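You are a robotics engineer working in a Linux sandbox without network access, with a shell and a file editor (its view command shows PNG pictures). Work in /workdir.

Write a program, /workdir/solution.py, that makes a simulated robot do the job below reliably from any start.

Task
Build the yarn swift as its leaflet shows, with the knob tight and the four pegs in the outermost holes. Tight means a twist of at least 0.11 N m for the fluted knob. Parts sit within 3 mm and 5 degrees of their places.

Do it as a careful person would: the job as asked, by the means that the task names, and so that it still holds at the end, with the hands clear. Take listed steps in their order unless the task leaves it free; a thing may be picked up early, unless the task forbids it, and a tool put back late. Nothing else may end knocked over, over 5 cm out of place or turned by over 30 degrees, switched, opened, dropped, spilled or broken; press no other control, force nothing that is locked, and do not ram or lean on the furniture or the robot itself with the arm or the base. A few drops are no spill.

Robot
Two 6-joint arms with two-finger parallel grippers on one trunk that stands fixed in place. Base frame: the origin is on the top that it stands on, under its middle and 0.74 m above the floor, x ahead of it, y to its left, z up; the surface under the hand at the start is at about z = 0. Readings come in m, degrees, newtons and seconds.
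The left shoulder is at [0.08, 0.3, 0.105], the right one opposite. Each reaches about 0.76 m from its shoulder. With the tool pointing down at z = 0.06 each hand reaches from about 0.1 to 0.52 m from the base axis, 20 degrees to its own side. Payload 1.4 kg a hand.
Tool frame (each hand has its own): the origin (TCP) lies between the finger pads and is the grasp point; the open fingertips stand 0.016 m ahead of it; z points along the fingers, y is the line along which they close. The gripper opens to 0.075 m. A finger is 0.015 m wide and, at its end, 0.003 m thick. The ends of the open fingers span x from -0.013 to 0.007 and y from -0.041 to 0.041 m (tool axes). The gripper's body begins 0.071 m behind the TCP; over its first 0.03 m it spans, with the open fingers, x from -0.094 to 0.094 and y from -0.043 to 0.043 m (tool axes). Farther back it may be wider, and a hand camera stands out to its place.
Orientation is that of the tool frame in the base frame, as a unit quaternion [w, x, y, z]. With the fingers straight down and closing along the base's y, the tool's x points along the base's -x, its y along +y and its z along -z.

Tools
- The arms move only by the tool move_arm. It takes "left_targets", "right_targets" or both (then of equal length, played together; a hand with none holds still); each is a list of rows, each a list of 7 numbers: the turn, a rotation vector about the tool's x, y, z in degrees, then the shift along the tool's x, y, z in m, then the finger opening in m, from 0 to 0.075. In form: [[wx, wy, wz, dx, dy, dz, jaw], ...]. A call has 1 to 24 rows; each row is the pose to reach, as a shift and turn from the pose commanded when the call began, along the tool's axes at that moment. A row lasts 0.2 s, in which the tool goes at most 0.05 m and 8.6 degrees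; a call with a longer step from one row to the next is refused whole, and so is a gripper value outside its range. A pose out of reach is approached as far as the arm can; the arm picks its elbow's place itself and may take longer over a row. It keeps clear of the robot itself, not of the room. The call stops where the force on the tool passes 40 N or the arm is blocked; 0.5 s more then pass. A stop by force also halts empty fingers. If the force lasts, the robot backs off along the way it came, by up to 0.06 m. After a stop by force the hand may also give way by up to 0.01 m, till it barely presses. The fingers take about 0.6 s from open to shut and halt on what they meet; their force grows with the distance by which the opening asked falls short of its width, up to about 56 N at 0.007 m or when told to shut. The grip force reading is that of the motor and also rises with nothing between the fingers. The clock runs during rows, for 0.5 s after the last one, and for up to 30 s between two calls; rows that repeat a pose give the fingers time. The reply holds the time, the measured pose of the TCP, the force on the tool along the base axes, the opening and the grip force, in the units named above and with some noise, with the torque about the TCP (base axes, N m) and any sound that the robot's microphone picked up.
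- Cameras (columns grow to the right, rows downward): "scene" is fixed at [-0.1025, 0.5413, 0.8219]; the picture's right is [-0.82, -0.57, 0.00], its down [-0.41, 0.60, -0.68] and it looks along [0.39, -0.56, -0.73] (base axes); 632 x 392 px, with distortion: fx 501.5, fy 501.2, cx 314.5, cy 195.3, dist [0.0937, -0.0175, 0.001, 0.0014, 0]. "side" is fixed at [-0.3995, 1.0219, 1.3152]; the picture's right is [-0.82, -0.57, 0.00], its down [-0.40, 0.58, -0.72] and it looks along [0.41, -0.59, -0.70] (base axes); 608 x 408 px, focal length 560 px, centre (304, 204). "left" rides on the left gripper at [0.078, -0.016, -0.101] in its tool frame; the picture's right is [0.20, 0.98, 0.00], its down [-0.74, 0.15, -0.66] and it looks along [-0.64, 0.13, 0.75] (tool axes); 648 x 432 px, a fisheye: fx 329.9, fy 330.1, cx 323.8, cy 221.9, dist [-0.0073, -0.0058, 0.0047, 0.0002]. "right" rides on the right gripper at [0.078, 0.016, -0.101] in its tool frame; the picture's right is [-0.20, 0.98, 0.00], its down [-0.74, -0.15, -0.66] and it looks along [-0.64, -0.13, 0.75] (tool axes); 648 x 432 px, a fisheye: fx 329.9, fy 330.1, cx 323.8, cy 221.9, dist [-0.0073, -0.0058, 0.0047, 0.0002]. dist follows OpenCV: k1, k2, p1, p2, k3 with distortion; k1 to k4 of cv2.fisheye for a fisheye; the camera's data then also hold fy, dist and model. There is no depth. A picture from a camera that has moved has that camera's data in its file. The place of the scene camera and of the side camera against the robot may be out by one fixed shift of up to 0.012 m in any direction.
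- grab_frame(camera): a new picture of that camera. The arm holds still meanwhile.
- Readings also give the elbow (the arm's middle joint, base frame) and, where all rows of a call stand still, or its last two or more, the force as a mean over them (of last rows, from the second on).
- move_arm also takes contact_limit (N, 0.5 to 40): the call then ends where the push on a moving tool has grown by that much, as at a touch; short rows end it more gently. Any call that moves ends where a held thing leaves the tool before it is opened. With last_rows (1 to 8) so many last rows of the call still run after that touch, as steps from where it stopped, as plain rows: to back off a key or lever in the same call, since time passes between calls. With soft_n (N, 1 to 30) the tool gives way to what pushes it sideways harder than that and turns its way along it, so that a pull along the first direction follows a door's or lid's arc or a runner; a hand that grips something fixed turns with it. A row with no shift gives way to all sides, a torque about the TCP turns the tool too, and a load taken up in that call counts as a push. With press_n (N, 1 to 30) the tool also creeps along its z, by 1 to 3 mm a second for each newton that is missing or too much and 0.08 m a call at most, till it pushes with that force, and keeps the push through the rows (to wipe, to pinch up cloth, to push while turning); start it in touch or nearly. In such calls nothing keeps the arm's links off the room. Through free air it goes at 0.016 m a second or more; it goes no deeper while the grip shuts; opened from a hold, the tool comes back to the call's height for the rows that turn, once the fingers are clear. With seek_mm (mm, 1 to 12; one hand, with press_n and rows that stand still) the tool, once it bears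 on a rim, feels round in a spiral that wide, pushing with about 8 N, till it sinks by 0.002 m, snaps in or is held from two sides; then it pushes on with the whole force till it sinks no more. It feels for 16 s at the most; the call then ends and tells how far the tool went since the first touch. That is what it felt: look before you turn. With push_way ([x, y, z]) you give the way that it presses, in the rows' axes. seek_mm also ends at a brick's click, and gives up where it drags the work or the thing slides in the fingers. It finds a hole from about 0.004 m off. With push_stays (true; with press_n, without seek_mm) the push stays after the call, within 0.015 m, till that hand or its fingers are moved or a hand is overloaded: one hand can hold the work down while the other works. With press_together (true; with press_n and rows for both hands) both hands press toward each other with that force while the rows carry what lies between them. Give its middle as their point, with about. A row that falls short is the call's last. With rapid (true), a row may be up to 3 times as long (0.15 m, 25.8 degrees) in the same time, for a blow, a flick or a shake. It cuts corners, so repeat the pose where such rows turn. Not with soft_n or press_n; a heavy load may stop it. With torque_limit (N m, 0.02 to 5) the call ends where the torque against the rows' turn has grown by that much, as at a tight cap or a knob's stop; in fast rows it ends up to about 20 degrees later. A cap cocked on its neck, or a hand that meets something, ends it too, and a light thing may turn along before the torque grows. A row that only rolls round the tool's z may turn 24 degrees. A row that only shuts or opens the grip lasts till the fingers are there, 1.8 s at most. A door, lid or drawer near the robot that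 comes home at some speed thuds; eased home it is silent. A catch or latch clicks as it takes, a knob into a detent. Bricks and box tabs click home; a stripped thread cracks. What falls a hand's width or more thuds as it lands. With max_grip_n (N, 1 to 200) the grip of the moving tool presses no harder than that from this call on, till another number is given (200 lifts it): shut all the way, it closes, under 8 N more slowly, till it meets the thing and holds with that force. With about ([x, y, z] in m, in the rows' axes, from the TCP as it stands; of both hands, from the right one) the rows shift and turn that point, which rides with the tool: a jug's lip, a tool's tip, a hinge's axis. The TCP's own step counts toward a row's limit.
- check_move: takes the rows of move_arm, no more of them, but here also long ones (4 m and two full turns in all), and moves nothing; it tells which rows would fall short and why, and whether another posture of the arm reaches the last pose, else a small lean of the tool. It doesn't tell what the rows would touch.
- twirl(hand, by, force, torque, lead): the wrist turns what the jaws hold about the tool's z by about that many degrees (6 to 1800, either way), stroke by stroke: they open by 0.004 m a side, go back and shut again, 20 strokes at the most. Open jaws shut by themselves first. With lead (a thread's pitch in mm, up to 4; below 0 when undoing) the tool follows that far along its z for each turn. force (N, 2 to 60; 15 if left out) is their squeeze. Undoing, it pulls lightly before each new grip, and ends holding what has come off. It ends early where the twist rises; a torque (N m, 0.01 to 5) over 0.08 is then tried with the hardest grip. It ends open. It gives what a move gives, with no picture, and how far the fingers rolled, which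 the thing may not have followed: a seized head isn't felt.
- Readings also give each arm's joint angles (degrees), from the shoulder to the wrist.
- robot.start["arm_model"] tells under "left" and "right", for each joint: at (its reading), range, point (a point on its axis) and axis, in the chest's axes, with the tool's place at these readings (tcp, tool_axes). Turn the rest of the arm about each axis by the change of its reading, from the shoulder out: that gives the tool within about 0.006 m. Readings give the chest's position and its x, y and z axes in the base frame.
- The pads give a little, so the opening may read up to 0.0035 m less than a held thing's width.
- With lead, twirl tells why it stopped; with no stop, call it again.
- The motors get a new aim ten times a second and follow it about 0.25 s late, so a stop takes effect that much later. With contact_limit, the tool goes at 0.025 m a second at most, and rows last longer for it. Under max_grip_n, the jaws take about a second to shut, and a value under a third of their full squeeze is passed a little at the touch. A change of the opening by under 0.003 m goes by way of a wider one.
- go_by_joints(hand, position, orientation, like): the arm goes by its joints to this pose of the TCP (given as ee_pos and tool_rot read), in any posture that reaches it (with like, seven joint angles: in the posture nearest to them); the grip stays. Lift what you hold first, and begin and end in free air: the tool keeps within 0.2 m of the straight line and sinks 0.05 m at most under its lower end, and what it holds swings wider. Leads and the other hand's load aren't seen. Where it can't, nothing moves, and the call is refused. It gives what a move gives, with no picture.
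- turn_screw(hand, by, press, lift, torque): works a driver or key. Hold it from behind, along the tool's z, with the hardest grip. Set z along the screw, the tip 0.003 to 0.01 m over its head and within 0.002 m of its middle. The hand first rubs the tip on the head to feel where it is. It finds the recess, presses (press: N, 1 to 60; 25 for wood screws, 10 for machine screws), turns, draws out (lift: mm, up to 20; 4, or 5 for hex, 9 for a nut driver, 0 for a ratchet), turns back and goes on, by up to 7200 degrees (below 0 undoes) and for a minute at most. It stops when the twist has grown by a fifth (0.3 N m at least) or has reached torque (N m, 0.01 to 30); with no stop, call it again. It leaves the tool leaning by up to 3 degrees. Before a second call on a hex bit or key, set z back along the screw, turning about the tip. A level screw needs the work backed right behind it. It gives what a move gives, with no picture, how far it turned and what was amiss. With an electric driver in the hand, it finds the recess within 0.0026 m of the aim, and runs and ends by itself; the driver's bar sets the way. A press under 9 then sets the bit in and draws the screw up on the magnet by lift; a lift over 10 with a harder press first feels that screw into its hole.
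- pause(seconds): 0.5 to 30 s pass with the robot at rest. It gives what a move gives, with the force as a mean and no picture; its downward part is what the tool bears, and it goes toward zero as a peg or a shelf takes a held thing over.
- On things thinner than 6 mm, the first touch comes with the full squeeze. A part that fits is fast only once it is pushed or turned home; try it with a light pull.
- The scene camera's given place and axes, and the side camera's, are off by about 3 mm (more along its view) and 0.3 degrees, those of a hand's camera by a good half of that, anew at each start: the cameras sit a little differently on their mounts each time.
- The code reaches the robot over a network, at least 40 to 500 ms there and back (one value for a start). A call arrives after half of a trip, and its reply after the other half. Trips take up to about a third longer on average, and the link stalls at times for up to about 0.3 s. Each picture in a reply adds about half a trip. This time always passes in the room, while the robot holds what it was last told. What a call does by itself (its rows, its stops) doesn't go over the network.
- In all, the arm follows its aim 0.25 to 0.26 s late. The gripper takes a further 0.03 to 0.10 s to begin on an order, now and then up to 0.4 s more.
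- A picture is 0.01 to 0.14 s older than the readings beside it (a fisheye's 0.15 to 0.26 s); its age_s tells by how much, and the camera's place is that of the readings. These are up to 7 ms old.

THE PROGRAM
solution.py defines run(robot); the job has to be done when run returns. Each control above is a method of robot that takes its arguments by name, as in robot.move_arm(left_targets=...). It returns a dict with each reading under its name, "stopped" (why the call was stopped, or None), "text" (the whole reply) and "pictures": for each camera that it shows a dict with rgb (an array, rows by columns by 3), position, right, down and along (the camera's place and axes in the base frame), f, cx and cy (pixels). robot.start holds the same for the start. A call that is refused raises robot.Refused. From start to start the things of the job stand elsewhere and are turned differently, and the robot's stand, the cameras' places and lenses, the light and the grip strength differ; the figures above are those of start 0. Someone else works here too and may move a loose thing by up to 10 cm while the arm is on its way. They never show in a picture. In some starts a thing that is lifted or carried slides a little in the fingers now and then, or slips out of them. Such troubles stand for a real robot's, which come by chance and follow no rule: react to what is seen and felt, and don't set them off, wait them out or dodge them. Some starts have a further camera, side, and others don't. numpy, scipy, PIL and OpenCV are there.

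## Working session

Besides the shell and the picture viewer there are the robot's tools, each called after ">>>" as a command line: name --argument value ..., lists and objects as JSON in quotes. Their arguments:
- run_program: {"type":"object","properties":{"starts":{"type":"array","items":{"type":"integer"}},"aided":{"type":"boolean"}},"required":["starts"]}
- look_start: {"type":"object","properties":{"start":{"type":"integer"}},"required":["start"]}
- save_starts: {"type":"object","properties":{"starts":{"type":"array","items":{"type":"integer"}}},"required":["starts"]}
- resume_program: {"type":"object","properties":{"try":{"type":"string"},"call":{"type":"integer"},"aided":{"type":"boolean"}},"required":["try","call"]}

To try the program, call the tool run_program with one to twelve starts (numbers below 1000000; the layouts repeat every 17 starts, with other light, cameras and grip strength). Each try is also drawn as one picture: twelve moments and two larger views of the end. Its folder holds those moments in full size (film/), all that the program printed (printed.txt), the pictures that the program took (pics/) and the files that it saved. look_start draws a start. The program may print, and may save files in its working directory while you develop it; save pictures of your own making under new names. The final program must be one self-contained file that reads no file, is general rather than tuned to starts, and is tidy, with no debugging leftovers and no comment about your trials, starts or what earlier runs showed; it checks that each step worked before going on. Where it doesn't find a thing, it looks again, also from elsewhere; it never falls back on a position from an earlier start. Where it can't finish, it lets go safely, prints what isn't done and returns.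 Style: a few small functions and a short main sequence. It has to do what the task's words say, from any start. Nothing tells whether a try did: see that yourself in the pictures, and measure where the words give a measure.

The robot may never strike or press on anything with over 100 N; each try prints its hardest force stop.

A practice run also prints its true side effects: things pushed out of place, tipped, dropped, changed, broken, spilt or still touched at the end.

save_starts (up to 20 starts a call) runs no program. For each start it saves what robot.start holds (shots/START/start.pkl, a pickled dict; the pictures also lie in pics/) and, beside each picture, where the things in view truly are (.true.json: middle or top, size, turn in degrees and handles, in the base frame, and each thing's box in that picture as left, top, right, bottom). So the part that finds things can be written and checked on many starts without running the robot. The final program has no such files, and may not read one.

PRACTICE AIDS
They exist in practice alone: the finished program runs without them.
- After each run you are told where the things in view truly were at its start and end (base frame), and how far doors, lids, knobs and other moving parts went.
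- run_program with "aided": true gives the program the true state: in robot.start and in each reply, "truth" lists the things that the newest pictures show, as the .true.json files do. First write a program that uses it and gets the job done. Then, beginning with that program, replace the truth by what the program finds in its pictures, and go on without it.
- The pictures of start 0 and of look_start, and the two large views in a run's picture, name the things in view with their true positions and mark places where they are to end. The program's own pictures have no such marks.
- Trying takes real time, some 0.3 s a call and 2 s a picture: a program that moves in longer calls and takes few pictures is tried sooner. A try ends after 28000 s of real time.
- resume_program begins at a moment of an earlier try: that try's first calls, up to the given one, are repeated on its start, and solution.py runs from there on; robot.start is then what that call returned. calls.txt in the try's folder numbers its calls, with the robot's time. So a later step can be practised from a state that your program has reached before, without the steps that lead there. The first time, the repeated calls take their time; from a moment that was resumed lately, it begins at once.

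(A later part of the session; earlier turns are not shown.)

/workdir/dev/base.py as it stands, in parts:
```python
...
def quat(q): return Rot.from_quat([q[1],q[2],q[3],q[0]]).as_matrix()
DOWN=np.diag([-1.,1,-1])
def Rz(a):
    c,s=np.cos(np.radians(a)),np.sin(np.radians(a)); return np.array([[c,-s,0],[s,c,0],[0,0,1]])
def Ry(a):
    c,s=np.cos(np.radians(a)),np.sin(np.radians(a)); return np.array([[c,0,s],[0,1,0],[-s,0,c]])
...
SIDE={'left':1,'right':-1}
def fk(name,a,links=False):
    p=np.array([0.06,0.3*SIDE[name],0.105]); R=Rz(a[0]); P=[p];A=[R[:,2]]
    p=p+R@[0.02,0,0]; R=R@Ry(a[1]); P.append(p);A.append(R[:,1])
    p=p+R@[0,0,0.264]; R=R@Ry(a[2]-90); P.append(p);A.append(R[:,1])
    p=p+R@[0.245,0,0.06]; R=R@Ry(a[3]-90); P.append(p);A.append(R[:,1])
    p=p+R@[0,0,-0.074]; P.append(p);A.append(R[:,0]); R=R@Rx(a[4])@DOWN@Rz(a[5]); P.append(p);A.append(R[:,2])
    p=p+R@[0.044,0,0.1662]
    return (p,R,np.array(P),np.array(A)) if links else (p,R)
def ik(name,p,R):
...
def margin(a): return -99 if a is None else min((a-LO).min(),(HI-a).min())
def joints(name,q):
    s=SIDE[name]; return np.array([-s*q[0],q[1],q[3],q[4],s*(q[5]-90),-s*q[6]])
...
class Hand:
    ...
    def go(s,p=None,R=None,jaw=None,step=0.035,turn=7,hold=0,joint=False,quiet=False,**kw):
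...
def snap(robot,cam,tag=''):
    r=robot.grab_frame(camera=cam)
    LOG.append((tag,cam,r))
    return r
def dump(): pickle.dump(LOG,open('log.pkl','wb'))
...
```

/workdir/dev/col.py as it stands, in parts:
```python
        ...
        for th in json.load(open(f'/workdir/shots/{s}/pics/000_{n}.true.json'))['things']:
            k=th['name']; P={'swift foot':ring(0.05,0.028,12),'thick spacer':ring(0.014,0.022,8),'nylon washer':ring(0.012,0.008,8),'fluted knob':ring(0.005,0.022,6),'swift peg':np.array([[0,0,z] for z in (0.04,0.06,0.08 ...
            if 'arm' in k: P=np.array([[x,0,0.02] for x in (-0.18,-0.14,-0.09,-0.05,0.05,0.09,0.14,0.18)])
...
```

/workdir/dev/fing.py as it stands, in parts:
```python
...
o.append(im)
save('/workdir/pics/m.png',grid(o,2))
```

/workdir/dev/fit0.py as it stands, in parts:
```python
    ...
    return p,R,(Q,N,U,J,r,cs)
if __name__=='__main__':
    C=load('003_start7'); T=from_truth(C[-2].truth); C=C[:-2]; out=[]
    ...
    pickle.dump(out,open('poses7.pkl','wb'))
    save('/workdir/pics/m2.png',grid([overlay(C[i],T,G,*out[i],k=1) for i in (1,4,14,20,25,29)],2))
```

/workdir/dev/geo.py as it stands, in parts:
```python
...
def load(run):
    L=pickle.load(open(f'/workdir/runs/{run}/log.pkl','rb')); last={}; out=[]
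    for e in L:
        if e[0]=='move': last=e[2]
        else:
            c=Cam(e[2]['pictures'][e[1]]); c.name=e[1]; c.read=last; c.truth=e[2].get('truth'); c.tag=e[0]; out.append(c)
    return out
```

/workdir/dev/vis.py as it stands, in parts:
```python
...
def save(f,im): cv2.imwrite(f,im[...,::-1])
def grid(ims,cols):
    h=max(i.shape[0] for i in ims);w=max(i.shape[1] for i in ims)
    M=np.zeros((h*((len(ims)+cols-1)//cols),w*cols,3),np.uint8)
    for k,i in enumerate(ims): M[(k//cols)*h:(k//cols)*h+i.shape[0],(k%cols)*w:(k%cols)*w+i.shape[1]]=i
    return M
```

```bash
cd /workdir/dev; cat > lay.py <<'EOF'
from vis import *
import json,glob
def things(s):
    T=[]
    for f in glob.glob(f'/workdir/shots/{s}/pics/*.true.json'):
        for t in json.load(open(f))['things']:
            if not any(t['name']==o['name'] and t['centre']==o['centre'] for o in T): T.append(t)
    return T
def draw(T,k=330):
    W,Hh=int(1.45*k),int(0.9*k); im=np.full((Hh,W,3),235,np.uint8)
    px=lambda p:(int((0.75-p[1])*k),int((0.78-p[0])*k))
    for s in(-1,1):
        for r,c in((0.05,(0,0,0)),(0.39,(180,180,255)),(0.5,(200,200,200))): cv2.circle(im,px((0.06,0.3*s)),int(r*k),c,1)
    cv2.circle(im,px((0,0)),int(0.05*k),(0,0,0),1)
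    for t in T:
        c=np.array(t['centre']); n=t['name']
        col={'swift foot':(120,60,20),'thick spacer':(0,0,0),'nylon washer':(255,255,255),'fluted knob':(255,0,0),'lower swift arm':(220,170,60),'upper swift arm':(60,170,60),'swift peg':(90,30,0),'peg block':(220,190,120)}.get(n,(150,150,200))
        if n in('swift foot','thick spacer','nylon washer','fluted knob','swift peg','tulip bloom'): cv2.circle(im,px(c),int(t['size'][0]/2*k),col,-1); cv2.circle(im,px(c),int(t['size'][0]/2*k),(0,0,0),1)
        else:
            P=[px(c+Rz(t['yaw'])@[i*t['size'][0]/2,j*t['size'][1]/2,0]) for i,j in((1,1),(1,-1),(-1,-1),(-1,1))]
            cv2.polylines(im,[np.array(P)],True,col,2)
        if n=='swift foot': cv2.circle(im,px(c),int(0.22*k),(200,120,120),1)
    return im
if __name__=='__main__':
    ims=[]
    for s in range(17):
        T=things(s); im=draw(T); cv2.putText(im,str(s),(5,25),0,0.9,(0,0,0),2); ims.append(im)
    save('/workdir/pics/m.png',grid(ims[:9],3)); save('/workdir/pics/m2.png',grid(ims[9:],3))
    print({t['name'] for s in range(17) for t in things(s)})
EOF
python3 lay.py
```

```text
{'tulip bloom', 'swift foot', 'upper swift arm', 'thick spacer', 'clay planter', 'lower swift arm', 'fluted knob', 'swift peg', 'peg block', 'nylon washer', 'leaflet'}
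```

View /workdir/pics/m.png

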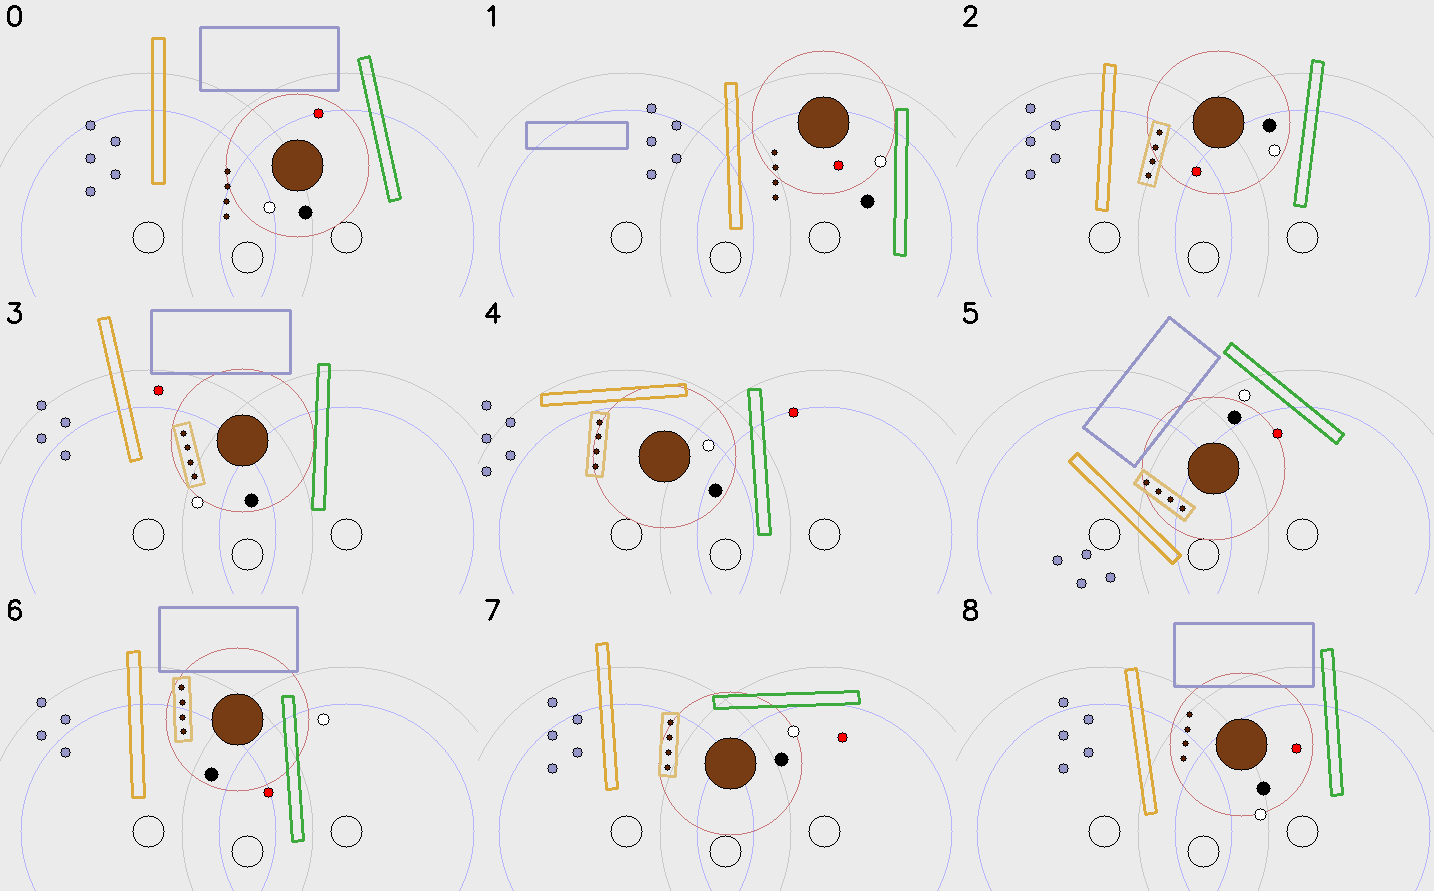

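View /workdir/pics/m2.png

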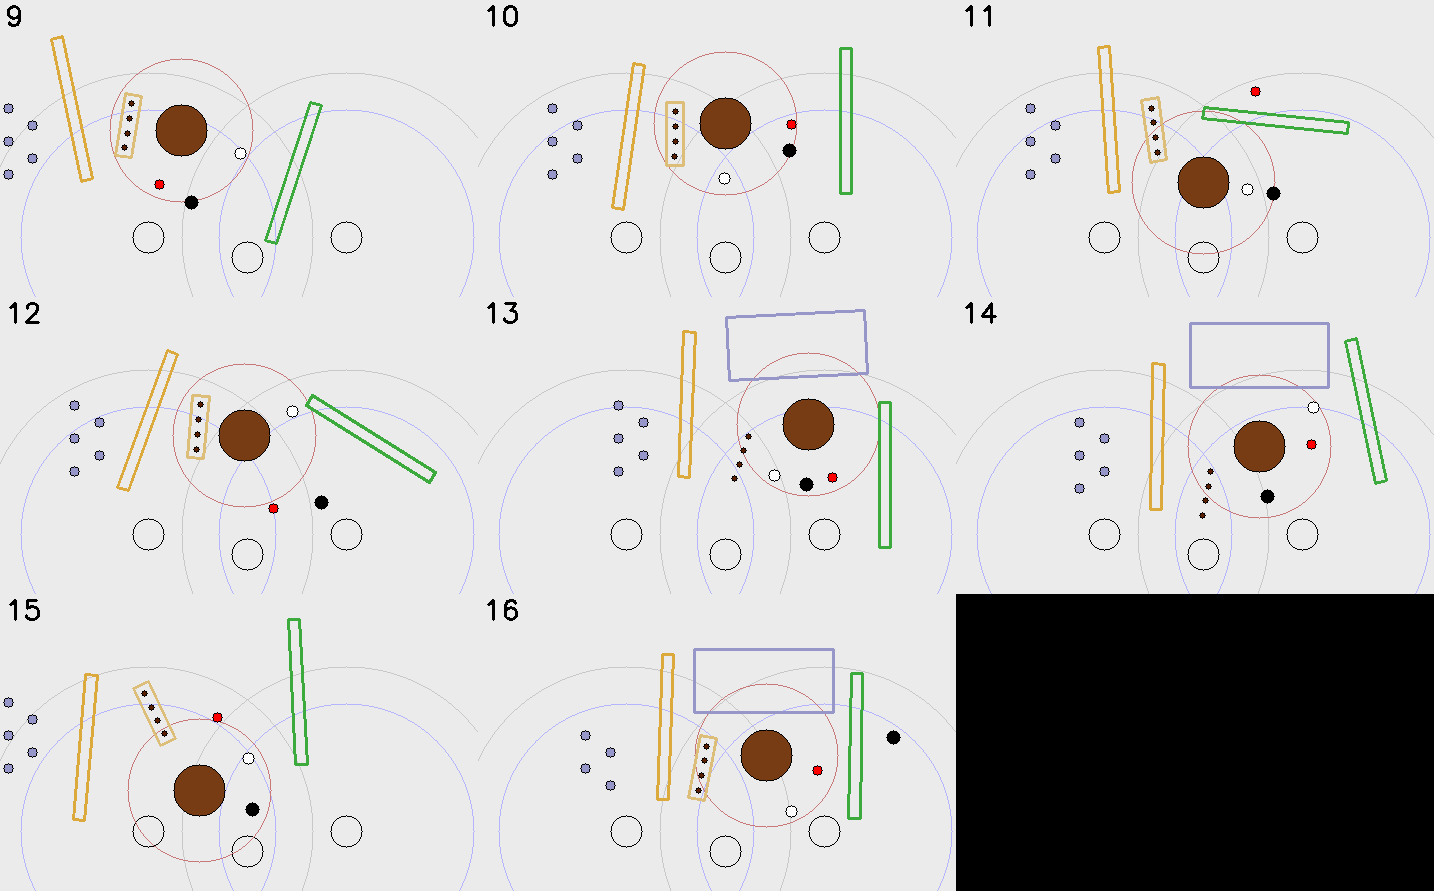

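```bash
cd /workdir/dev; python3 - <<'EOF'
from base import *
for s in range(17):
    d=pickle.load(open(f'/workdir/shots/{s}/start.pkl','rb'))
    o=[]
    for n in SIDE:
        p=np.array(d[n+'_ee_pos']); o.append((p.round(3),joints(n,d[n+'_joint angles']).round(0)))
    print(s,*o[0],*o[1],d['chest position'],list(d['pictures']))
print(d['arm_model']['left'])
for t in (0,10,20):
  for r in (0.15,0.17,0.2):
    for z in (0.17,0.2,0.22):
        a=ik('left',np.array([0.06+r,0.3,z]),Ry(-t)@DOWN); print(t,r,z,None if a is None else a.round(0),round(margin(a),1))
EOF
```

```text
0 [0.398 0.297 0.106] [-0. 26. 78. 78. -0. -0.] [ 0.398 -0.296  0.119] [ 0. 26. 74. 82.  0.  0.] [-0.0, 0.0001, 0.105] ['scene', 'right', 'left', 'side']
1 [0.397 0.297 0.113] [-0. 26. 76. 80. -0. -0.] [ 0.398 -0.297  0.12 ] [ 0. 26. 73. 82.  0.  0.] [-0.0001, 0.0001, 0.1047] ['scene', 'right', 'left', 'side']
2 [0.396 0.297 0.116] [-0. 26. 75. 80. -0. -0.] [ 0.398 -0.297  0.12 ] [ 0. 26. 73. 82.  0.  0.] [-0.0, -0.0001, 0.1049] ['scene', 'right', 'left', 'side']
3 [0.399 0.297 0.118] [-0. 26. 75. 80. -0. -0.] [ 0.397 -0.297  0.121] [ 0. 26. 73. 82.  0.  1.] [-0.0001, -0.0001, 0.105] ['scene', 'right', 'left', 'side']
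4 [0.188 0.626 0.113] [62. 21. 82. 76.  0. 62.] [ 0.398 -0.297  0.121] [ 0. 26. 73. 82.  0.  0.] [-0.0, 0.0, 0.1048] ['scene', 'right', 'left', 'side']
5 [0.305 0.298 0.18 ] [ -0. -21. 111.  62.   0.  -0.] [ 0.396 -0.297  0.132] [ 0. 26. 71. 84.  0.  0.] [-0.0001, -0.0, 0.1051] ['scene', 'right', 'left', 'side']
6 [0.399 0.298 0.12 ] [-0. 26. 74. 81. -0. -0.] [ 0.396 -0.297  0.123] [ 0. 26. 73. 83.  0.  0.] [-0.0001, 0.0002, 0.1049] ['scene', 'right', 'left', 'side']
7 [0.397 0.297 0.104] [-0. 26. 78. 78. -0. -0.] [ 0.398 -0.297  0.12 ] [ 0. 26. 73. 82.  0.  0.] [-0.0001, 0.0001, 0.105] ['scene', 'right', 'left', 'side']
8 [0.398 0.297 0.113] [-0. 26. 76. 80. -0. -0.] [ 0.398 -0.297  0.12 ] [ 0. 26. 74. 82.  0.  0.] [0.0002, -0.0, 0.1051] ['scene', 'right', 'left', 'side']
9 [0.21  0.615 0.114] [58. 22. 81. 77.  0. 58.] [ 0.398 -0.297  0.12 ] [ 0. 26. 74. 82.  0.  0.] [-0.0, -0.0001, 0.105] ['scene', 'right', 'left', 'side']
10 [0.399 0.297 0.119] [-0. 26. 74. 81. -0. -0.] [ 0.397 -0.297  0.121] [ 0. 26. 73. 82.  0.  0.] [0.0001, -0.0001, 0.1053] ['scene', 'right', 'left', 'side']
11 [0.397 0.297 0.113] [-0. 26. 76. 80. -0. -0.] [ 0.398 -0.297  0.12 ] [ 0. 26. 73. 82.  0.  0.] [0.0, 0.0, 0.1049] ['scene', 'right', 'left', 'side']
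12 [0.399 0.299 0.117] [-0. 26. 75. 80.  0. -0.] [ 0.398 -0.297  0.119] [ 0. 26. 74. 82.  0.  0.] [0.0001, -0.0, 0.105] ['scene', 'right', 'left', 'side']
13 [0.397 0.297 0.113] [-0. 26. 76. 80. -0. -0.] [ 0.398 -0.297  0.12 ] [ 0. 26. 74. 82.  0.  0.] [-0.0001, 0.0001, 0.1051] ['scene', 'right', 'left', 'side']
14 [0.397 0.297 0.113] [-0. 26. 76. 80. -0. -0.] [ 0.398 -0.297  0.12 ] [ 0. 26. 73. 82.  0.  0.] [0.0, 0.0001, 0.1049] ['scene', 'right', 'left', 'side']
15 [0.196 0.526 0.116] [ 51.   3. 103.  73.   0.  51.] [ 0.398 -0.297  0.12 ] [ 0. 26. 74. 82.  0.  0.] [0.0001, -0.0001, 0.1049] ['scene', 'right', 'left', 'side']
16 [0.396 0.297 0.115] [-0. 26. 76. 80. -0. -0.] [ 0.398 -0.297  0.122] [ 0. 26. 73. 82.  0.  0.] [0.0001, 0.0, 0.1049] ['scene', 'right', 'left', 'side']
{'at': [0.38, 25.72, 0.0, 75.5, 80.21, 89.81, 0.36], 'range': [[-148.0, 173.0], [-88.0, 118.0], [0.0, 0.0], [2.0, 175.0], [-88.0, 88.0], [2.0, 178.0], [-118.0, 118.0]], 'point': [[0.06, 0.3, -0.0409], [0.08, 0.2998, 0.0], [0.08, 0.2998, 0.0], [0.1946, 0.2991, 0.2379], [0.4465, 0.2974, 0.2491], [0.4842, 0.2972, 0.1741], [0.4438, 0.2974, 0.1398]], 'axis': [[0.0, 0.0, -1.0], [0.0066, 1.0, 0.0], [0.0, 0.0, 0.0], [0.0066, 1.0, 0.0], [0.0066, 1.0, 0.0], [0.9997, -0.0066, -0.025], [0.025, 0.0031, 0.9997]], 'slides': [False, False, False, False, False, False, False], 'tcp': [0.3965, 0.297, 0.0099], 'tool_axes': [[-0.9997, 0.0003, 0.025], [0.0003, 1.0, -0.0031], [-0.025, -0.0031, -0.9997]]}
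0 0.15 0.17 [  0. -16. 108.  88.   0.   0.] -0.0
0 0.15 0.2 [  0. -14. 100.  95.   0.   0.] -6.6
0 0.15 0.22 [  0. -13.  94.  99.   0.   0.] -11.0
0 0.17 0.17 [  0. -12. 105.  87.   0.   0.] 1.1
0 0.17 0.2 [  0. -10.  97.  94.   0.   0.] -5.6
0 0.17 0.22 [ 0. -9. 91. 98.  0.  0.] -10.2
0 0.2 0.17 [ 0. -5. 99. 86.  0.  0.] 2.1
0 0.2 0.2 [ 0. -4. 91. 93.  0.  0.] -4.8
0 0.2 0.22 [ 0. -2. 85. 97.  0.  0.] -9.5
10 0.15 0.17 [  0. -25. 113.  82.   0.   0.] 5.7
10 0.15 0.2 [  0. -23. 104.  89.   0.   0.] -0.5
10 0.15 0.22 [  0. -21.  98.  93.   0.   0.] -4.7
10 0.17 0.17 [  0. -21. 110.  80.   0.   0.] 7.5
10 0.17 0.2 [  0. -19. 102.  87.   0.   0.] 1.1
10 0.17 0.22 [  0. -17.  96.  91.   0.   0.] -3.3
10 0.2 0.17 [  0. -14. 106.  78.   0.   0.] 9.6
10 0.2 0.2 [  0. -12.  97.  85.   0.   0.] 2.9
10 0.2 0.22 [  0. -11.  91.  90.   0.   0.] -1.6
20 0.15 0.17 [  0. -34. 118.  76.   0.   0.] 11.6
20 0.15 0.2 [  0. -31. 109.  82.   0.   0.] 5.8
20 0.15 0.22 [  0. -29. 103.  86.   0.   0.] 1.9
20 0.17 0.17 [  0. -30. 116.  74.   0.   0.] 14.1
20 0.17 0.2 [  0. -27. 107.  80.   0.   0.] 8.0
20 0.17 0.22 [  0. -26. 102.  84.   0.   0.] 4.0
20 0.2 0.17 [  0. -23. 113.  71.   0.   0.] 17.2
20 0.2 0.2 [  0. -21. 104.  77.   0.   0.] 10.9
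20 0.2 0.22 [  0. -20.  98.  81.   0.   0.] 6.6
```

```bash
cd /workdir/dev; python3 - <<'EOF'
from base import *
for run in ('016_start7','006_start7','007_start7'):
  L=pickle.load(open(f'/workdir/runs/{run}/log.pkl','rb'))
  X=[];Y=[]
  for e in L:
    if e[0]!='move': continue
    _,n,r,cp,cR=e
    p=np.array(r[n+'_ee_pos']);R=quat(r[n+'_tool_rot']); a=ik(n,p,R); c=ik(n,cp,cR)
    _,_,P,A=fk(n,a,True); F=np.array(r[n+'_wrist_force']);T=np.array(r[n+'_wrist_torque'])
    tau=A@T+(A*np.cross(p-P,F)).sum(1); unit=(A*np.cross(p-P,[0,0,-1])).sum(1)
    X.append(tau);Y.append(a-c)
    if run[:3]=='016': print((a-c).round(2),tau.round(2),unit.round(3))
  X,Y=np.array(X),np.array(Y)
  print(run,'deg per Nm',((X*Y).sum(0)/(X*X).sum(0)).round(2),'corr',[round(np.corrcoef(X[:,j],Y[:,j])[0,1],2) for j in range(6)],'sd',Y.std(0).round(2))
EOF
```

```text
[-0.12  0.51 -0.34  0.32 -0.02  0.04] [0.2  0.57 0.95 0.5  0.12 0.09] [ 0.     0.333  0.292  0.04  -0.003 -0.001]
[-0.13  0.27 -0.55  0.35  0.03  0.1 ] [ 0.22 -0.65 -1.71 -1.1   0.15  0.07] [ 0.     0.334  0.293  0.042 -0.003 -0.001]
[-0.04  0.41 -0.35  0.38  0.08 -0.02] [ 0.03 -0.36 -0.64 -0.33  0.02 -0.03] [ 0.     0.332  0.292  0.04  -0.004 -0.001]
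[-0.02  0.35 -0.01  0.25 -0.01  0.14] [-0.02  0.38  0.36  0.06 -0.01 -0.05] [ 0.     0.332  0.291  0.04  -0.003 -0.001]
[-0.04  0.01 -0.44  0.34  0.07  0.09] [ 0.05 -0.26 -0.49 -0.24  0.02 -0.01] [ 0.     0.334  0.288  0.042 -0.004 -0.001]
[-0.01 -0.04 -0.15  0.15 -0.04  0.1 ] [ 0.42 -0.2  -0.25 -0.09  0.17  0.08] [ 0.     0.333  0.288  0.042 -0.003 -0.001]
[ 0.01 -0.05 -0.13  0.15 -0.05  0.11] [-0.09 -0.24 -0.26 -0.03 -0.04  0.01] [ 0.     0.333  0.288  0.042 -0.003 -0.001]
[-0.04  1.    2.99  1.1  -0.03  0.11] [0.13 4.18 5.19 1.7  0.05 0.05] [ 0.     0.312  0.268  0.021 -0.003 -0.001]
[-0.02  1.9   1.99  1.4  -0.12  0.01] [-0.05  1.94  2.19 -0.32 -0.05 -0.06] [ 0.     0.192  0.269  0.02  -0.003 -0.001]
[ 0.19  1.38  2.46  1.09 -0.23  0.15] [-0.07  2.99  4.95  1.23 -0.06 -0.01] [ 0.     0.206  0.272  0.022 -0.003 -0.001]
[ 0.06  1.07  0.68  3.79 -0.13  0.19] [ 0.02  0.52 -0.21 -0.53  0.06 -0.03] [ 0.     0.202  0.266  0.019 -0.003 -0.001]
[ 0.08  0.12  0.14  0.93 -0.16  0.17] [ 0.05  0.21  0.29  0.14 -0.    0.01] [ 0.     0.218  0.286  0.038 -0.003 -0.001]
[ 0.17 -0.04  0.24 -0.22 -0.18  0.24] [0.03 0.3  1.34 0.85 0.05 0.01] [ 0.     0.221  0.288  0.043 -0.003 -0.001]
016_start7 deg per Nm [-0.21  0.4   0.53  0.04  0.03  0.46] corr [np.float64(-0.44), np.float64(0.72), np.float64(0.92), np.float64(-0.13), np.float64(0.37), np.float64(-0.01)] sd [0.09 0.6  1.14 0.98 0.09 0.07]
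006_start7 deg per Nm [ 0.18  0.35  0.3  -0.26  1.51  0.2 ] corr [np.float64(0.21), np.float64(0.73), np.float64(0.74), np.float64(-0.41), np.float64(0.41), np.float64(-0.03)] sd [0.12 0.43 0.48 0.48 0.22 0.14]
007_start7 deg per Nm [ 0.25  0.14  0.21 -0.18 -0.06  0.47] corr [np.float64(0.27), np.float64(0.24), np.float64(0.7), np.float64(-0.42), np.float64(-0.02), np.float64(0.27)] sd [0.1  0.37 0.39 0.39 0.13 0.19]
```

```bash
cd /workdir/dev; cat > t2.py <<'EOF'
def polar(h,th,r,z,tilt,psi):
    s=SIDE[h.name]; a=np.radians(s*th)
    return np.array([0.06+r*np.cos(a),0.3*s+r*np.sin(a),z]),Rz(s*(th+psi))@Ry(-tilt)@DOWN
def run(robot):
    t0=time.time()
    H=[Hand(robot,n) for n in SIDE]
    for h in H:
        s=SIDE[h.name]; d=h.p[:2]-[0.06,0.3*s]; th=s*np.degrees(np.arctan2(d[1],d[0]))
        h.go(*polar(h,th,np.hypot(*d)-0.04,0.19,20,0),jaw=0,joint=True,quiet=True)
        h.go(*polar(h,th,0.17,0.21,20,0),joint=True,quiet=True)
        h.go(*polar(h,50,0.17,0.21,20,0),joint=True,quiet=True)
    for h in H:
        for v in ((45,0.17,0.21,20,-10),(20,0.17,0.168,3,15),(-5,0.17,0.21,20,-15),(-30,0.17,0.168,3,15),(-55,0.17,0.21,20,15),(-80,0.17,0.168,3,-15)):
            h.go(*polar(h,*v),joint=True,quiet=True); snap(robot,h.name)
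        h.go(*polar(h,50,0.17,0.21,20,0),joint=True,quiet=True)
    snap(robot,'scene')
    dump(); print('real',time.time()-t0)
EOF
cat base.py t2.py > ../solution.py
```

```text
(no output)
```

>>> run_program --starts '[17,18,19,20,21,22]' --aided true

```text
start 17: the program ran to its end; ended at 42 s after 33 calls; force stops 0; side effects: none; picture: runs/017_start17/film.png
truly, at the start (base frame, m): swift foot middle [0.279, -0.151, 0.045], turned 93.0 degrees; thick spacer middle [0.135, -0.175, 0.011], turned -39.0 degrees; nylon washer middle [0.151, -0.067, 0.004], turned 127.0 degrees; lower swift arm middle [0.444, 0.27, 0.01], turned 180.0 degrees; upper swift arm middle [0.389, -0.4, 0.01], turned -168.0 degrees; swift peg middle [0.124, 0.064, 0.072], turned -92.0 degrees; swift peg middle [0.169, 0.063, 0.072], turned -92.0 degrees; swift peg middle [0.214, 0.062, 0.072], turned -92.0 degrees; swift peg middle [0.259, 0.06, 0.072], turned -92.0 degrees; fluted knob middle [0.437, -0.215, 0.013], turned -81.0 degrees; tulip bloom middle [0.35, 0.4, 0.02], turned -90.0 degrees; tulip bloom middle [0.4, 0.475, 0.02], turned -90.0 degrees; tulip bloom middle [0.25, 0.4, 0.02], turned -90.0 degrees; tulip bloom middle [0.3, 0.475, 0.02], turned -90.0 degrees; tulip bloom middle [0.2, 0.475, 0.02], turned -90.0 degrees; leaflet middle [0.601, -0.067, 0.133], turned -90.0 degrees
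truly, at the end (base frame, m): swift foot middle [0.279, -0.151, 0.045], turned 93.0 degrees; thick spacer middle [0.135, -0.175, 0.011], turned -39.0 degrees; nylon washer middle [0.151, -0.067, 0.004], turned 127.0 degrees; lower swift arm middle [0.444, 0.27, 0.01], turned 180.0 degrees; upper swift arm middle [0.389, -0.4, 0.01], turned -168.0 degrees; swift peg middle [0.124, 0.064, 0.072], turned -92.0 degrees; swift peg middle [0.169, 0.063, 0.072], turned -92.0 degrees; swift peg middle [0.214, 0.062, 0.072], turned -92.0 degrees; swift peg middle [0.259, 0.06, 0.072], turned -92.0 degrees; fluted knob middle [0.437, -0.215, 0.013], turned -81.0 degrees; tulip bloom middle [0.25, 0.4, 0.02], turned -90.0 degrees; tulip bloom middle [0.3, 0.475, 0.02], turned -90.0 degrees; tulip bloom middle [0.35, 0.4, 0.02], turned -90.0 degrees; tulip bloom middle [0.4, 0.475, 0.02], turned -90.0 degrees; soil pad middle [0.195, 0.7, 0.026], turned -90.0 degrees; clay planter middle [0.32, 0.7, 0.023], turned -90.0 degrees
real 65.99265432357788

start 18: the program ran to its end; ended at 47 s after 33 calls; force stops 0; side effects: none; picture: runs/017_start18/film.png
truly, at the start (base frame, m): swift foot middle [0.409, -0.296, 0.045], turned -7.0 degrees; thick spacer middle [0.169, -0.431, 0.011], turned 58.0 degrees; nylon washer middle [0.29, -0.471, 0.004], turned -108.0 degrees; lower swift arm middle [0.308, -0.024, 0.01], turned 2.0 degrees; upper swift arm middle [0.227, -0.532, 0.01], turned 179.0 degrees; swift peg middle [0.182, -0.151, 0.072], turned -89.0 degrees; swift peg middle [0.227, -0.15, 0.072], turned -89.0 degrees; swift peg middle [0.272, -0.15, 0.072], turned -89.0 degrees; swift peg middle [0.317, -0.149, 0.072], turned -89.0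 degrees; fluted knob middle [0.279, -0.343, 0.013], turned 45.0 degrees; tulip bloom middle [0.35, 0.225, 0.02], turned -90.0 degrees; tulip bloom middle [0.45, 0.225, 0.02], turned -90.0 degrees; tulip bloom middle [0.4, 0.15, 0.02], turned -90.0 degrees; clay planter middle [0.37, 0.45, 0.023], turned -90.0 degrees; tulip bloom middle [0.25, 0.225, 0.02], turned -90.0 degrees; tulip bloom middle [0.3, 0.15, 0.02], turned -90.0 degrees
truly, at the end (base frame, m): swift foot middle [0.409, -0.296, 0.045], turned -7.0 degrees; thick spacer middle [0.169, -0.431, 0.011], turned 58.0 degrees; nylon washer middle [0.29, -0.471, 0.004], turned -108.0 degrees; lower swift arm middle [0.308, -0.024, 0.01], turned 2.0 degrees; upper swift arm middle [0.227, -0.532, 0.01], turned 179.0 degrees; swift peg middle [0.182, -0.151, 0.072], turned -89.0 degrees; swift peg middle [0.227, -0.15, 0.072], turned -89.0 degrees; swift peg middle [0.272, -0.15, 0.072], turned -89.0 degrees; swift peg middle [0.317, -0.149, 0.072], turned -89.0 degrees; fluted knob middle [0.279, -0.343, 0.013], turned 45.0 degrees; soil pad middle [0.245, 0.45, 0.026], turned -90.0 degrees; clay planter middle [0.37, 0.45, 0.023], turned -90.0 degrees; tulip bloom middle [0.25, 0.225, 0.02], turned -90.0 degrees; tulip bloom middle [0.35, 0.225, 0.02], turned -90.0 degrees; peg block middle [0.25, -0.15, 0.012], turned -89.0 degrees; tulip bloom middle [0.3, 0.15, 0.02], turned -90.0 degrees
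real 68.48021912574768

start 19: the program ran to its end; ended at 47 s after 33 calls; force stops 0; side effects: none; picture: runs/017_start19/film.png
truly, at the start (base frame, m): swift foot middle [0.408, -0.046, 0.045], turned -117.0 degrees; thick spacer middle [0.399, -0.2, 0.011], turned -107.0 degrees; nylon washer middle [0.325, -0.215, 0.004], turned 68.0 degrees; lower swift arm middle [0.364, 0.295, 0.01], turned -3.0 degrees; upper swift arm middle [0.375, -0.319, 0.01], turned 173.0 degrees; swift peg middle [0.247, 0.167, 0.072], turned -104.0 degrees; swift peg middle [0.291, 0.156, 0.072], turned -104.0 degrees; swift peg middle [0.334, 0.145, 0.072], turned -104.0 degrees; swift peg middle [0.378, 0.134, 0.072], turned -104.0 degrees; fluted knob middle [0.26, 0.022, 0.013], turned 84.0 degrees; tulip bloom middle [0.4, 0.45, 0.02], turned -90.0 degrees; peg block middle [0.313, 0.151, 0.012], turned -104.0 degrees; tulip bloom middle [0.3, 0.45, 0.02], turned -90.0 degrees; tulip bloom middle [0.35, 0.525, 0.02], turned -90.0 degrees; tulip bloom middle [0.45, 0.525, 0.02], turned -90.0 degrees; tulip bloom middle [0.25, 0.525, 0.02], turned -90.0 degrees
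truly, at the end (base frame, m): swift foot middle [0.408, -0.046, 0.045], turned -117.0 degrees; thick spacer middle [0.399, -0.2, 0.011], turned -107.0 degrees; nylon washer middle [0.325, -0.215, 0.004], turned 68.0 degrees; lower swift arm middle [0.364, 0.295, 0.01], turned -3.0 degrees; upper swift arm middle [0.375, -0.319, 0.01], turned 173.0 degrees; swift peg middle [0.247, 0.167, 0.072], turned -104.0 degrees; swift peg middle [0.291, 0.156, 0.072], turned -104.0 degrees; swift peg middle [0.334, 0.145, 0.072], turned -104.0 degrees; swift peg middle [0.378, 0.134, 0.072], turned -104.0 degrees; fluted knob middle [0.26, 0.022, 0.013], turned 84.0 degrees; tulip bloom middle [0.25, 0.525, 0.02], turned -90.0 degrees; tulip bloom middle [0.3, 0.45, 0.02], turned -90.0 degrees; tulip bloom middle [0.35, 0.525, 0.02], turned -90.0 degrees; tulip bloom middle [0.4, 0.45, 0.02], turned -90.0 degrees; tulip bloom middle [0.45, 0.525, 0.02], turned -90.0 degrees; peg block middle [0.313, 0.151, 0.012], turned -104.0 degrees
real 68.7489845752716

start 20: the program ran to its end; ended at 53 s after 33 calls; force stops 0; side effects: none; picture: runs/017_start20/film.png
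truly, at the start (base frame, m): swift foot middle [0.346, 0.014, 0.045], turned 105.0 degrees; thick spacer middle [0.164, -0.011, 0.011], turned 8.0 degrees; nylon washer middle [0.156, 0.152, 0.004], turned -91.0 degrees; lower swift arm middle [0.5, 0.386, 0.01], turned -167.0 degrees; upper swift arm middle [0.356, -0.223, 0.01], turned -2.0 degrees; swift peg middle [0.235, 0.161, 0.072], turned -76.0 degrees; swift peg middle [0.279, 0.172, 0.072], turned -76.0 degrees; swift peg middle [0.323, 0.183, 0.072], turned -76.0 degrees; swift peg middle [0.366, 0.193, 0.072], turned -76.0 degrees; fluted knob middle [0.497, 0.27, 0.013], turned -127.0 degrees; peg block middle [0.301, 0.177, 0.012], turned -76.0 degrees; tulip bloom middle [0.4, 0.55, 0.02], turned -90.0 degrees; tulip bloom middle [0.3, 0.55, 0.02], turned -90.0 degrees; leaflet middle [0.644, 0.08, 0.133], turned -90.0 degrees; tulip bloom middle [0.35, 0.625, 0.02], turned -90.0 degrees; tulip bloom middle [0.45, 0.625, 0.02], turned -90.0 degrees
truly, at the end (base frame, m): swift foot middle [0.346, 0.014, 0.045], turned 105.0 degrees; thick spacer middle [0.164, -0.011, 0.011], turned 8.0 degrees; nylon washer middle [0.156, 0.152, 0.004], turned -91.0 degrees; lower swift arm middle [0.5, 0.386, 0.01], turned -167.0 degrees; upper swift arm middle [0.356, -0.223, 0.01], turned -2.0 degrees; swift peg middle [0.235, 0.161, 0.072], turned -76.0 degrees; swift peg middle [0.279, 0.172, 0.072], turned -76.0 degrees; swift peg middle [0.323, 0.183, 0.072], turned -76.0 degrees; swift peg middle [0.366, 0.193, 0.072], turned -76.0 degrees; fluted knob middle [0.497, 0.27, 0.013], turned -127.0 degrees; tulip bloom middle [0.3, 0.55, 0.02], turned -90.0 degrees; tulip bloom middle [0.25, 0.625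, 0.02], turned -90.0 degrees; tulip bloom middle [0.4, 0.55, 0.02], turned -90.0 degrees; tulip bloom middle [0.35, 0.625, 0.02], turned -90.0 degrees; peg block middle [0.301, 0.177, 0.012], turned -76.0 degrees; tulip bloom middle [0.45, 0.625, 0.02], turned -90.0 degrees
real 72.3003830909729

start 21: the program ran to its end; ended at 53 s after 33 calls; force stops 0; side effects: none; picture: runs/017_start21/film.png
truly, at the start (base frame, m): swift foot middle [0.297, 0.186, 0.045], turned -17.0 degrees; thick spacer middle [0.194, 0.029, 0.011], turned 165.0 degrees; nylon washer middle [0.329, 0.05, 0.004], turned -93.0 degrees; lower swift arm middle [0.484, 0.338, 0.01], turned 94.0 degrees; upper swift arm middle [0.28, -0.103, 0.01], turned 4.0 degrees; swift peg middle [0.266, 0.394, 0.072], turned -95.0 degrees; swift peg middle [0.311, 0.39, 0.072], turned -95.0 degrees; swift peg middle [0.356, 0.386, 0.072], turned -95.0 degrees; swift peg middle [0.401, 0.382, 0.072], turned -95.0 degrees; fluted knob middle [0.431, -0.207, 0.013], turned 115.0 degrees; tulip bloom middle [0.25, 0.725, 0.02], turned -90.0 degrees; tulip bloom middle [0.3, 0.65, 0.02], turned -90.0 degrees; tulip bloom middle [0.35, 0.725, 0.02], turned -90.0 degrees; tulip bloom middle [0.4, 0.65, 0.02], turned -90.0 degrees; tulip bloom middle [0.45, 0.725, 0.02], turned -90.0 degrees; peg block middle [0.333, 0.388, 0.012], turned -95.0 degrees
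truly, at the end (base frame, m): swift foot middle [0.297, 0.186, 0.045], turned -17.0 degrees; thick spacer middle [0.194, 0.029, 0.011], turned 165.0 degrees; nylon washer middle [0.329, 0.05, 0.004], turned -93.0 degrees; lower swift arm middle [0.484, 0.338, 0.01], turned 94.0 degrees; upper swift arm middle [0.28, -0.103, 0.01], turned 4.0 degrees; swift peg middle [0.266, 0.394, 0.072], turned -95.0 degrees; swift peg middle [0.311, 0.39, 0.072], turned -95.0 degrees; swift peg middle [0.356, 0.386, 0.072], turned -95.0 degrees; swift peg middle [0.401, 0.382, 0.072], turned -95.0 degrees; fluted knob middle [0.431, -0.207, 0.013], turned 115.0 degrees; peg block middle [0.333, 0.388, 0.012], turned -95.0 degrees; tulip bloom middle [0.3, 0.65, 0.02], turned -90.0 degrees; tulip bloom middle [0.4, 0.65, 0.02], turned -90.0 degrees; tulip bloom middle [0.35, 0.725, 0.02], turned -90.0 degrees
real 74.38292098045349

start 22: the program ran to its end; ended at 42 s after 33 calls; force stops 0; side effects: none; picture: runs/017_start22/film.png
truly, at the start (base frame, m): swift foot middle [0.261, -0.03, 0.045], turned -18.0 degrees; thick spacer middle [0.415, -0.093, 0.011], turned 52.0 degrees; nylon washer middle [0.483, -0.123, 0.004], turned 105.0 degrees; lower swift arm middle [0.139, 0.237, 0.01], turned 45.0 degrees; upper swift arm middle [0.488, -0.244, 0.01], turned 51.0 degrees; swift peg middle [0.138, 0.065, 0.072], turned -36.0 degrees; swift peg middle [0.165, 0.101, 0.072], turned -36.0 degrees; swift peg middle [0.192, 0.137, 0.072], turned -36.0 degrees; swift peg middle [0.218, 0.173, 0.072], turned -36.0 degrees; fluted knob middle [0.365, -0.225, 0.013], turned 35.0 degrees; leaflet middle [0.492, 0.157, 0.133], turned -38.0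 degrees; peg block middle [0.178, 0.119, 0.012], turned -36.0 degrees; tulip bloom middle [0.0, 0.354, 0.02], turned -45.0 degrees; tulip bloom middle [-0.018, 0.442, 0.02], turned -45.0 degrees; tulip bloom middle [-0.071, 0.283, 0.02], turned -45.0 degrees; tulip bloom middle [-0.088, 0.371, 0.02], turned -45.0 degrees
truly, at the end (base frame, m): swift foot middle [0.261, -0.03, 0.045], turned -18.0 degrees; thick spacer middle [0.415, -0.093, 0.011], turned 52.0 degrees; nylon washer middle [0.483, -0.123, 0.004], turned 105.0 degrees; lower swift arm middle [0.139, 0.237, 0.01], turned 45.0 degrees; upper swift arm middle [0.488, -0.244, 0.01], turned 51.0 degrees; swift peg middle [0.138, 0.065, 0.072], turned -36.0 degrees; swift peg middle [0.165, 0.101, 0.072], turned -36.0 degrees; swift peg middle [0.192, 0.137, 0.072], turned -36.0 degrees; swift peg middle [0.218, 0.173, 0.072], turned -36.0 degrees; fluted knob middle [0.365, -0.225, 0.013], turned 35.0 degrees; tulip bloom middle [-0.018, 0.442, 0.02], turned -45.0 degrees; tulip bloom middle [0.0, 0.354, 0.02], turned -45.0 degrees; tulip bloom middle [-0.088, 0.371, 0.02], turned -45.0 degrees; tulip bloom middle [-0.071, 0.283, 0.02], turned -45.0 degrees; peg block middle [0.178, 0.119, 0.012], turned -36.0 degrees; leaflet middle [-0.05, 0.727, 0.133], turned -45.0 degrees
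real 67.23499417304993
```

```bash
cd /workdir; ls -la --time-style=full-iso runs/*/log.pkl | tail -6
```

```text
-rw-r--r-- 1 agent agent 10944414 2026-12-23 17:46:39.920325751 +0000 runs/017_start17/log.pkl
-rw-r--r-- 1 agent agent 10944880 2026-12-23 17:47:11.000324355 +0000 runs/017_start18/log.pkl
-rw-r--r-- 1 agent agent 10943133 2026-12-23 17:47:11.508324332 +0000 runs/017_start19/log.pkl
-rw-r--r-- 1 agent agent 10941225 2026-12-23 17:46:45.940325480 +0000 runs/017_start20/log.pkl
-rw-r--r-- 1 agent agent 10940090 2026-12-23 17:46:49.000325343 +0000 runs/017_start21/log.pkl
-rw-r--r-- 1 agent agent 10944776 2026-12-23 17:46:43.752325579 +0000 runs/017_start22/log.pkl
```

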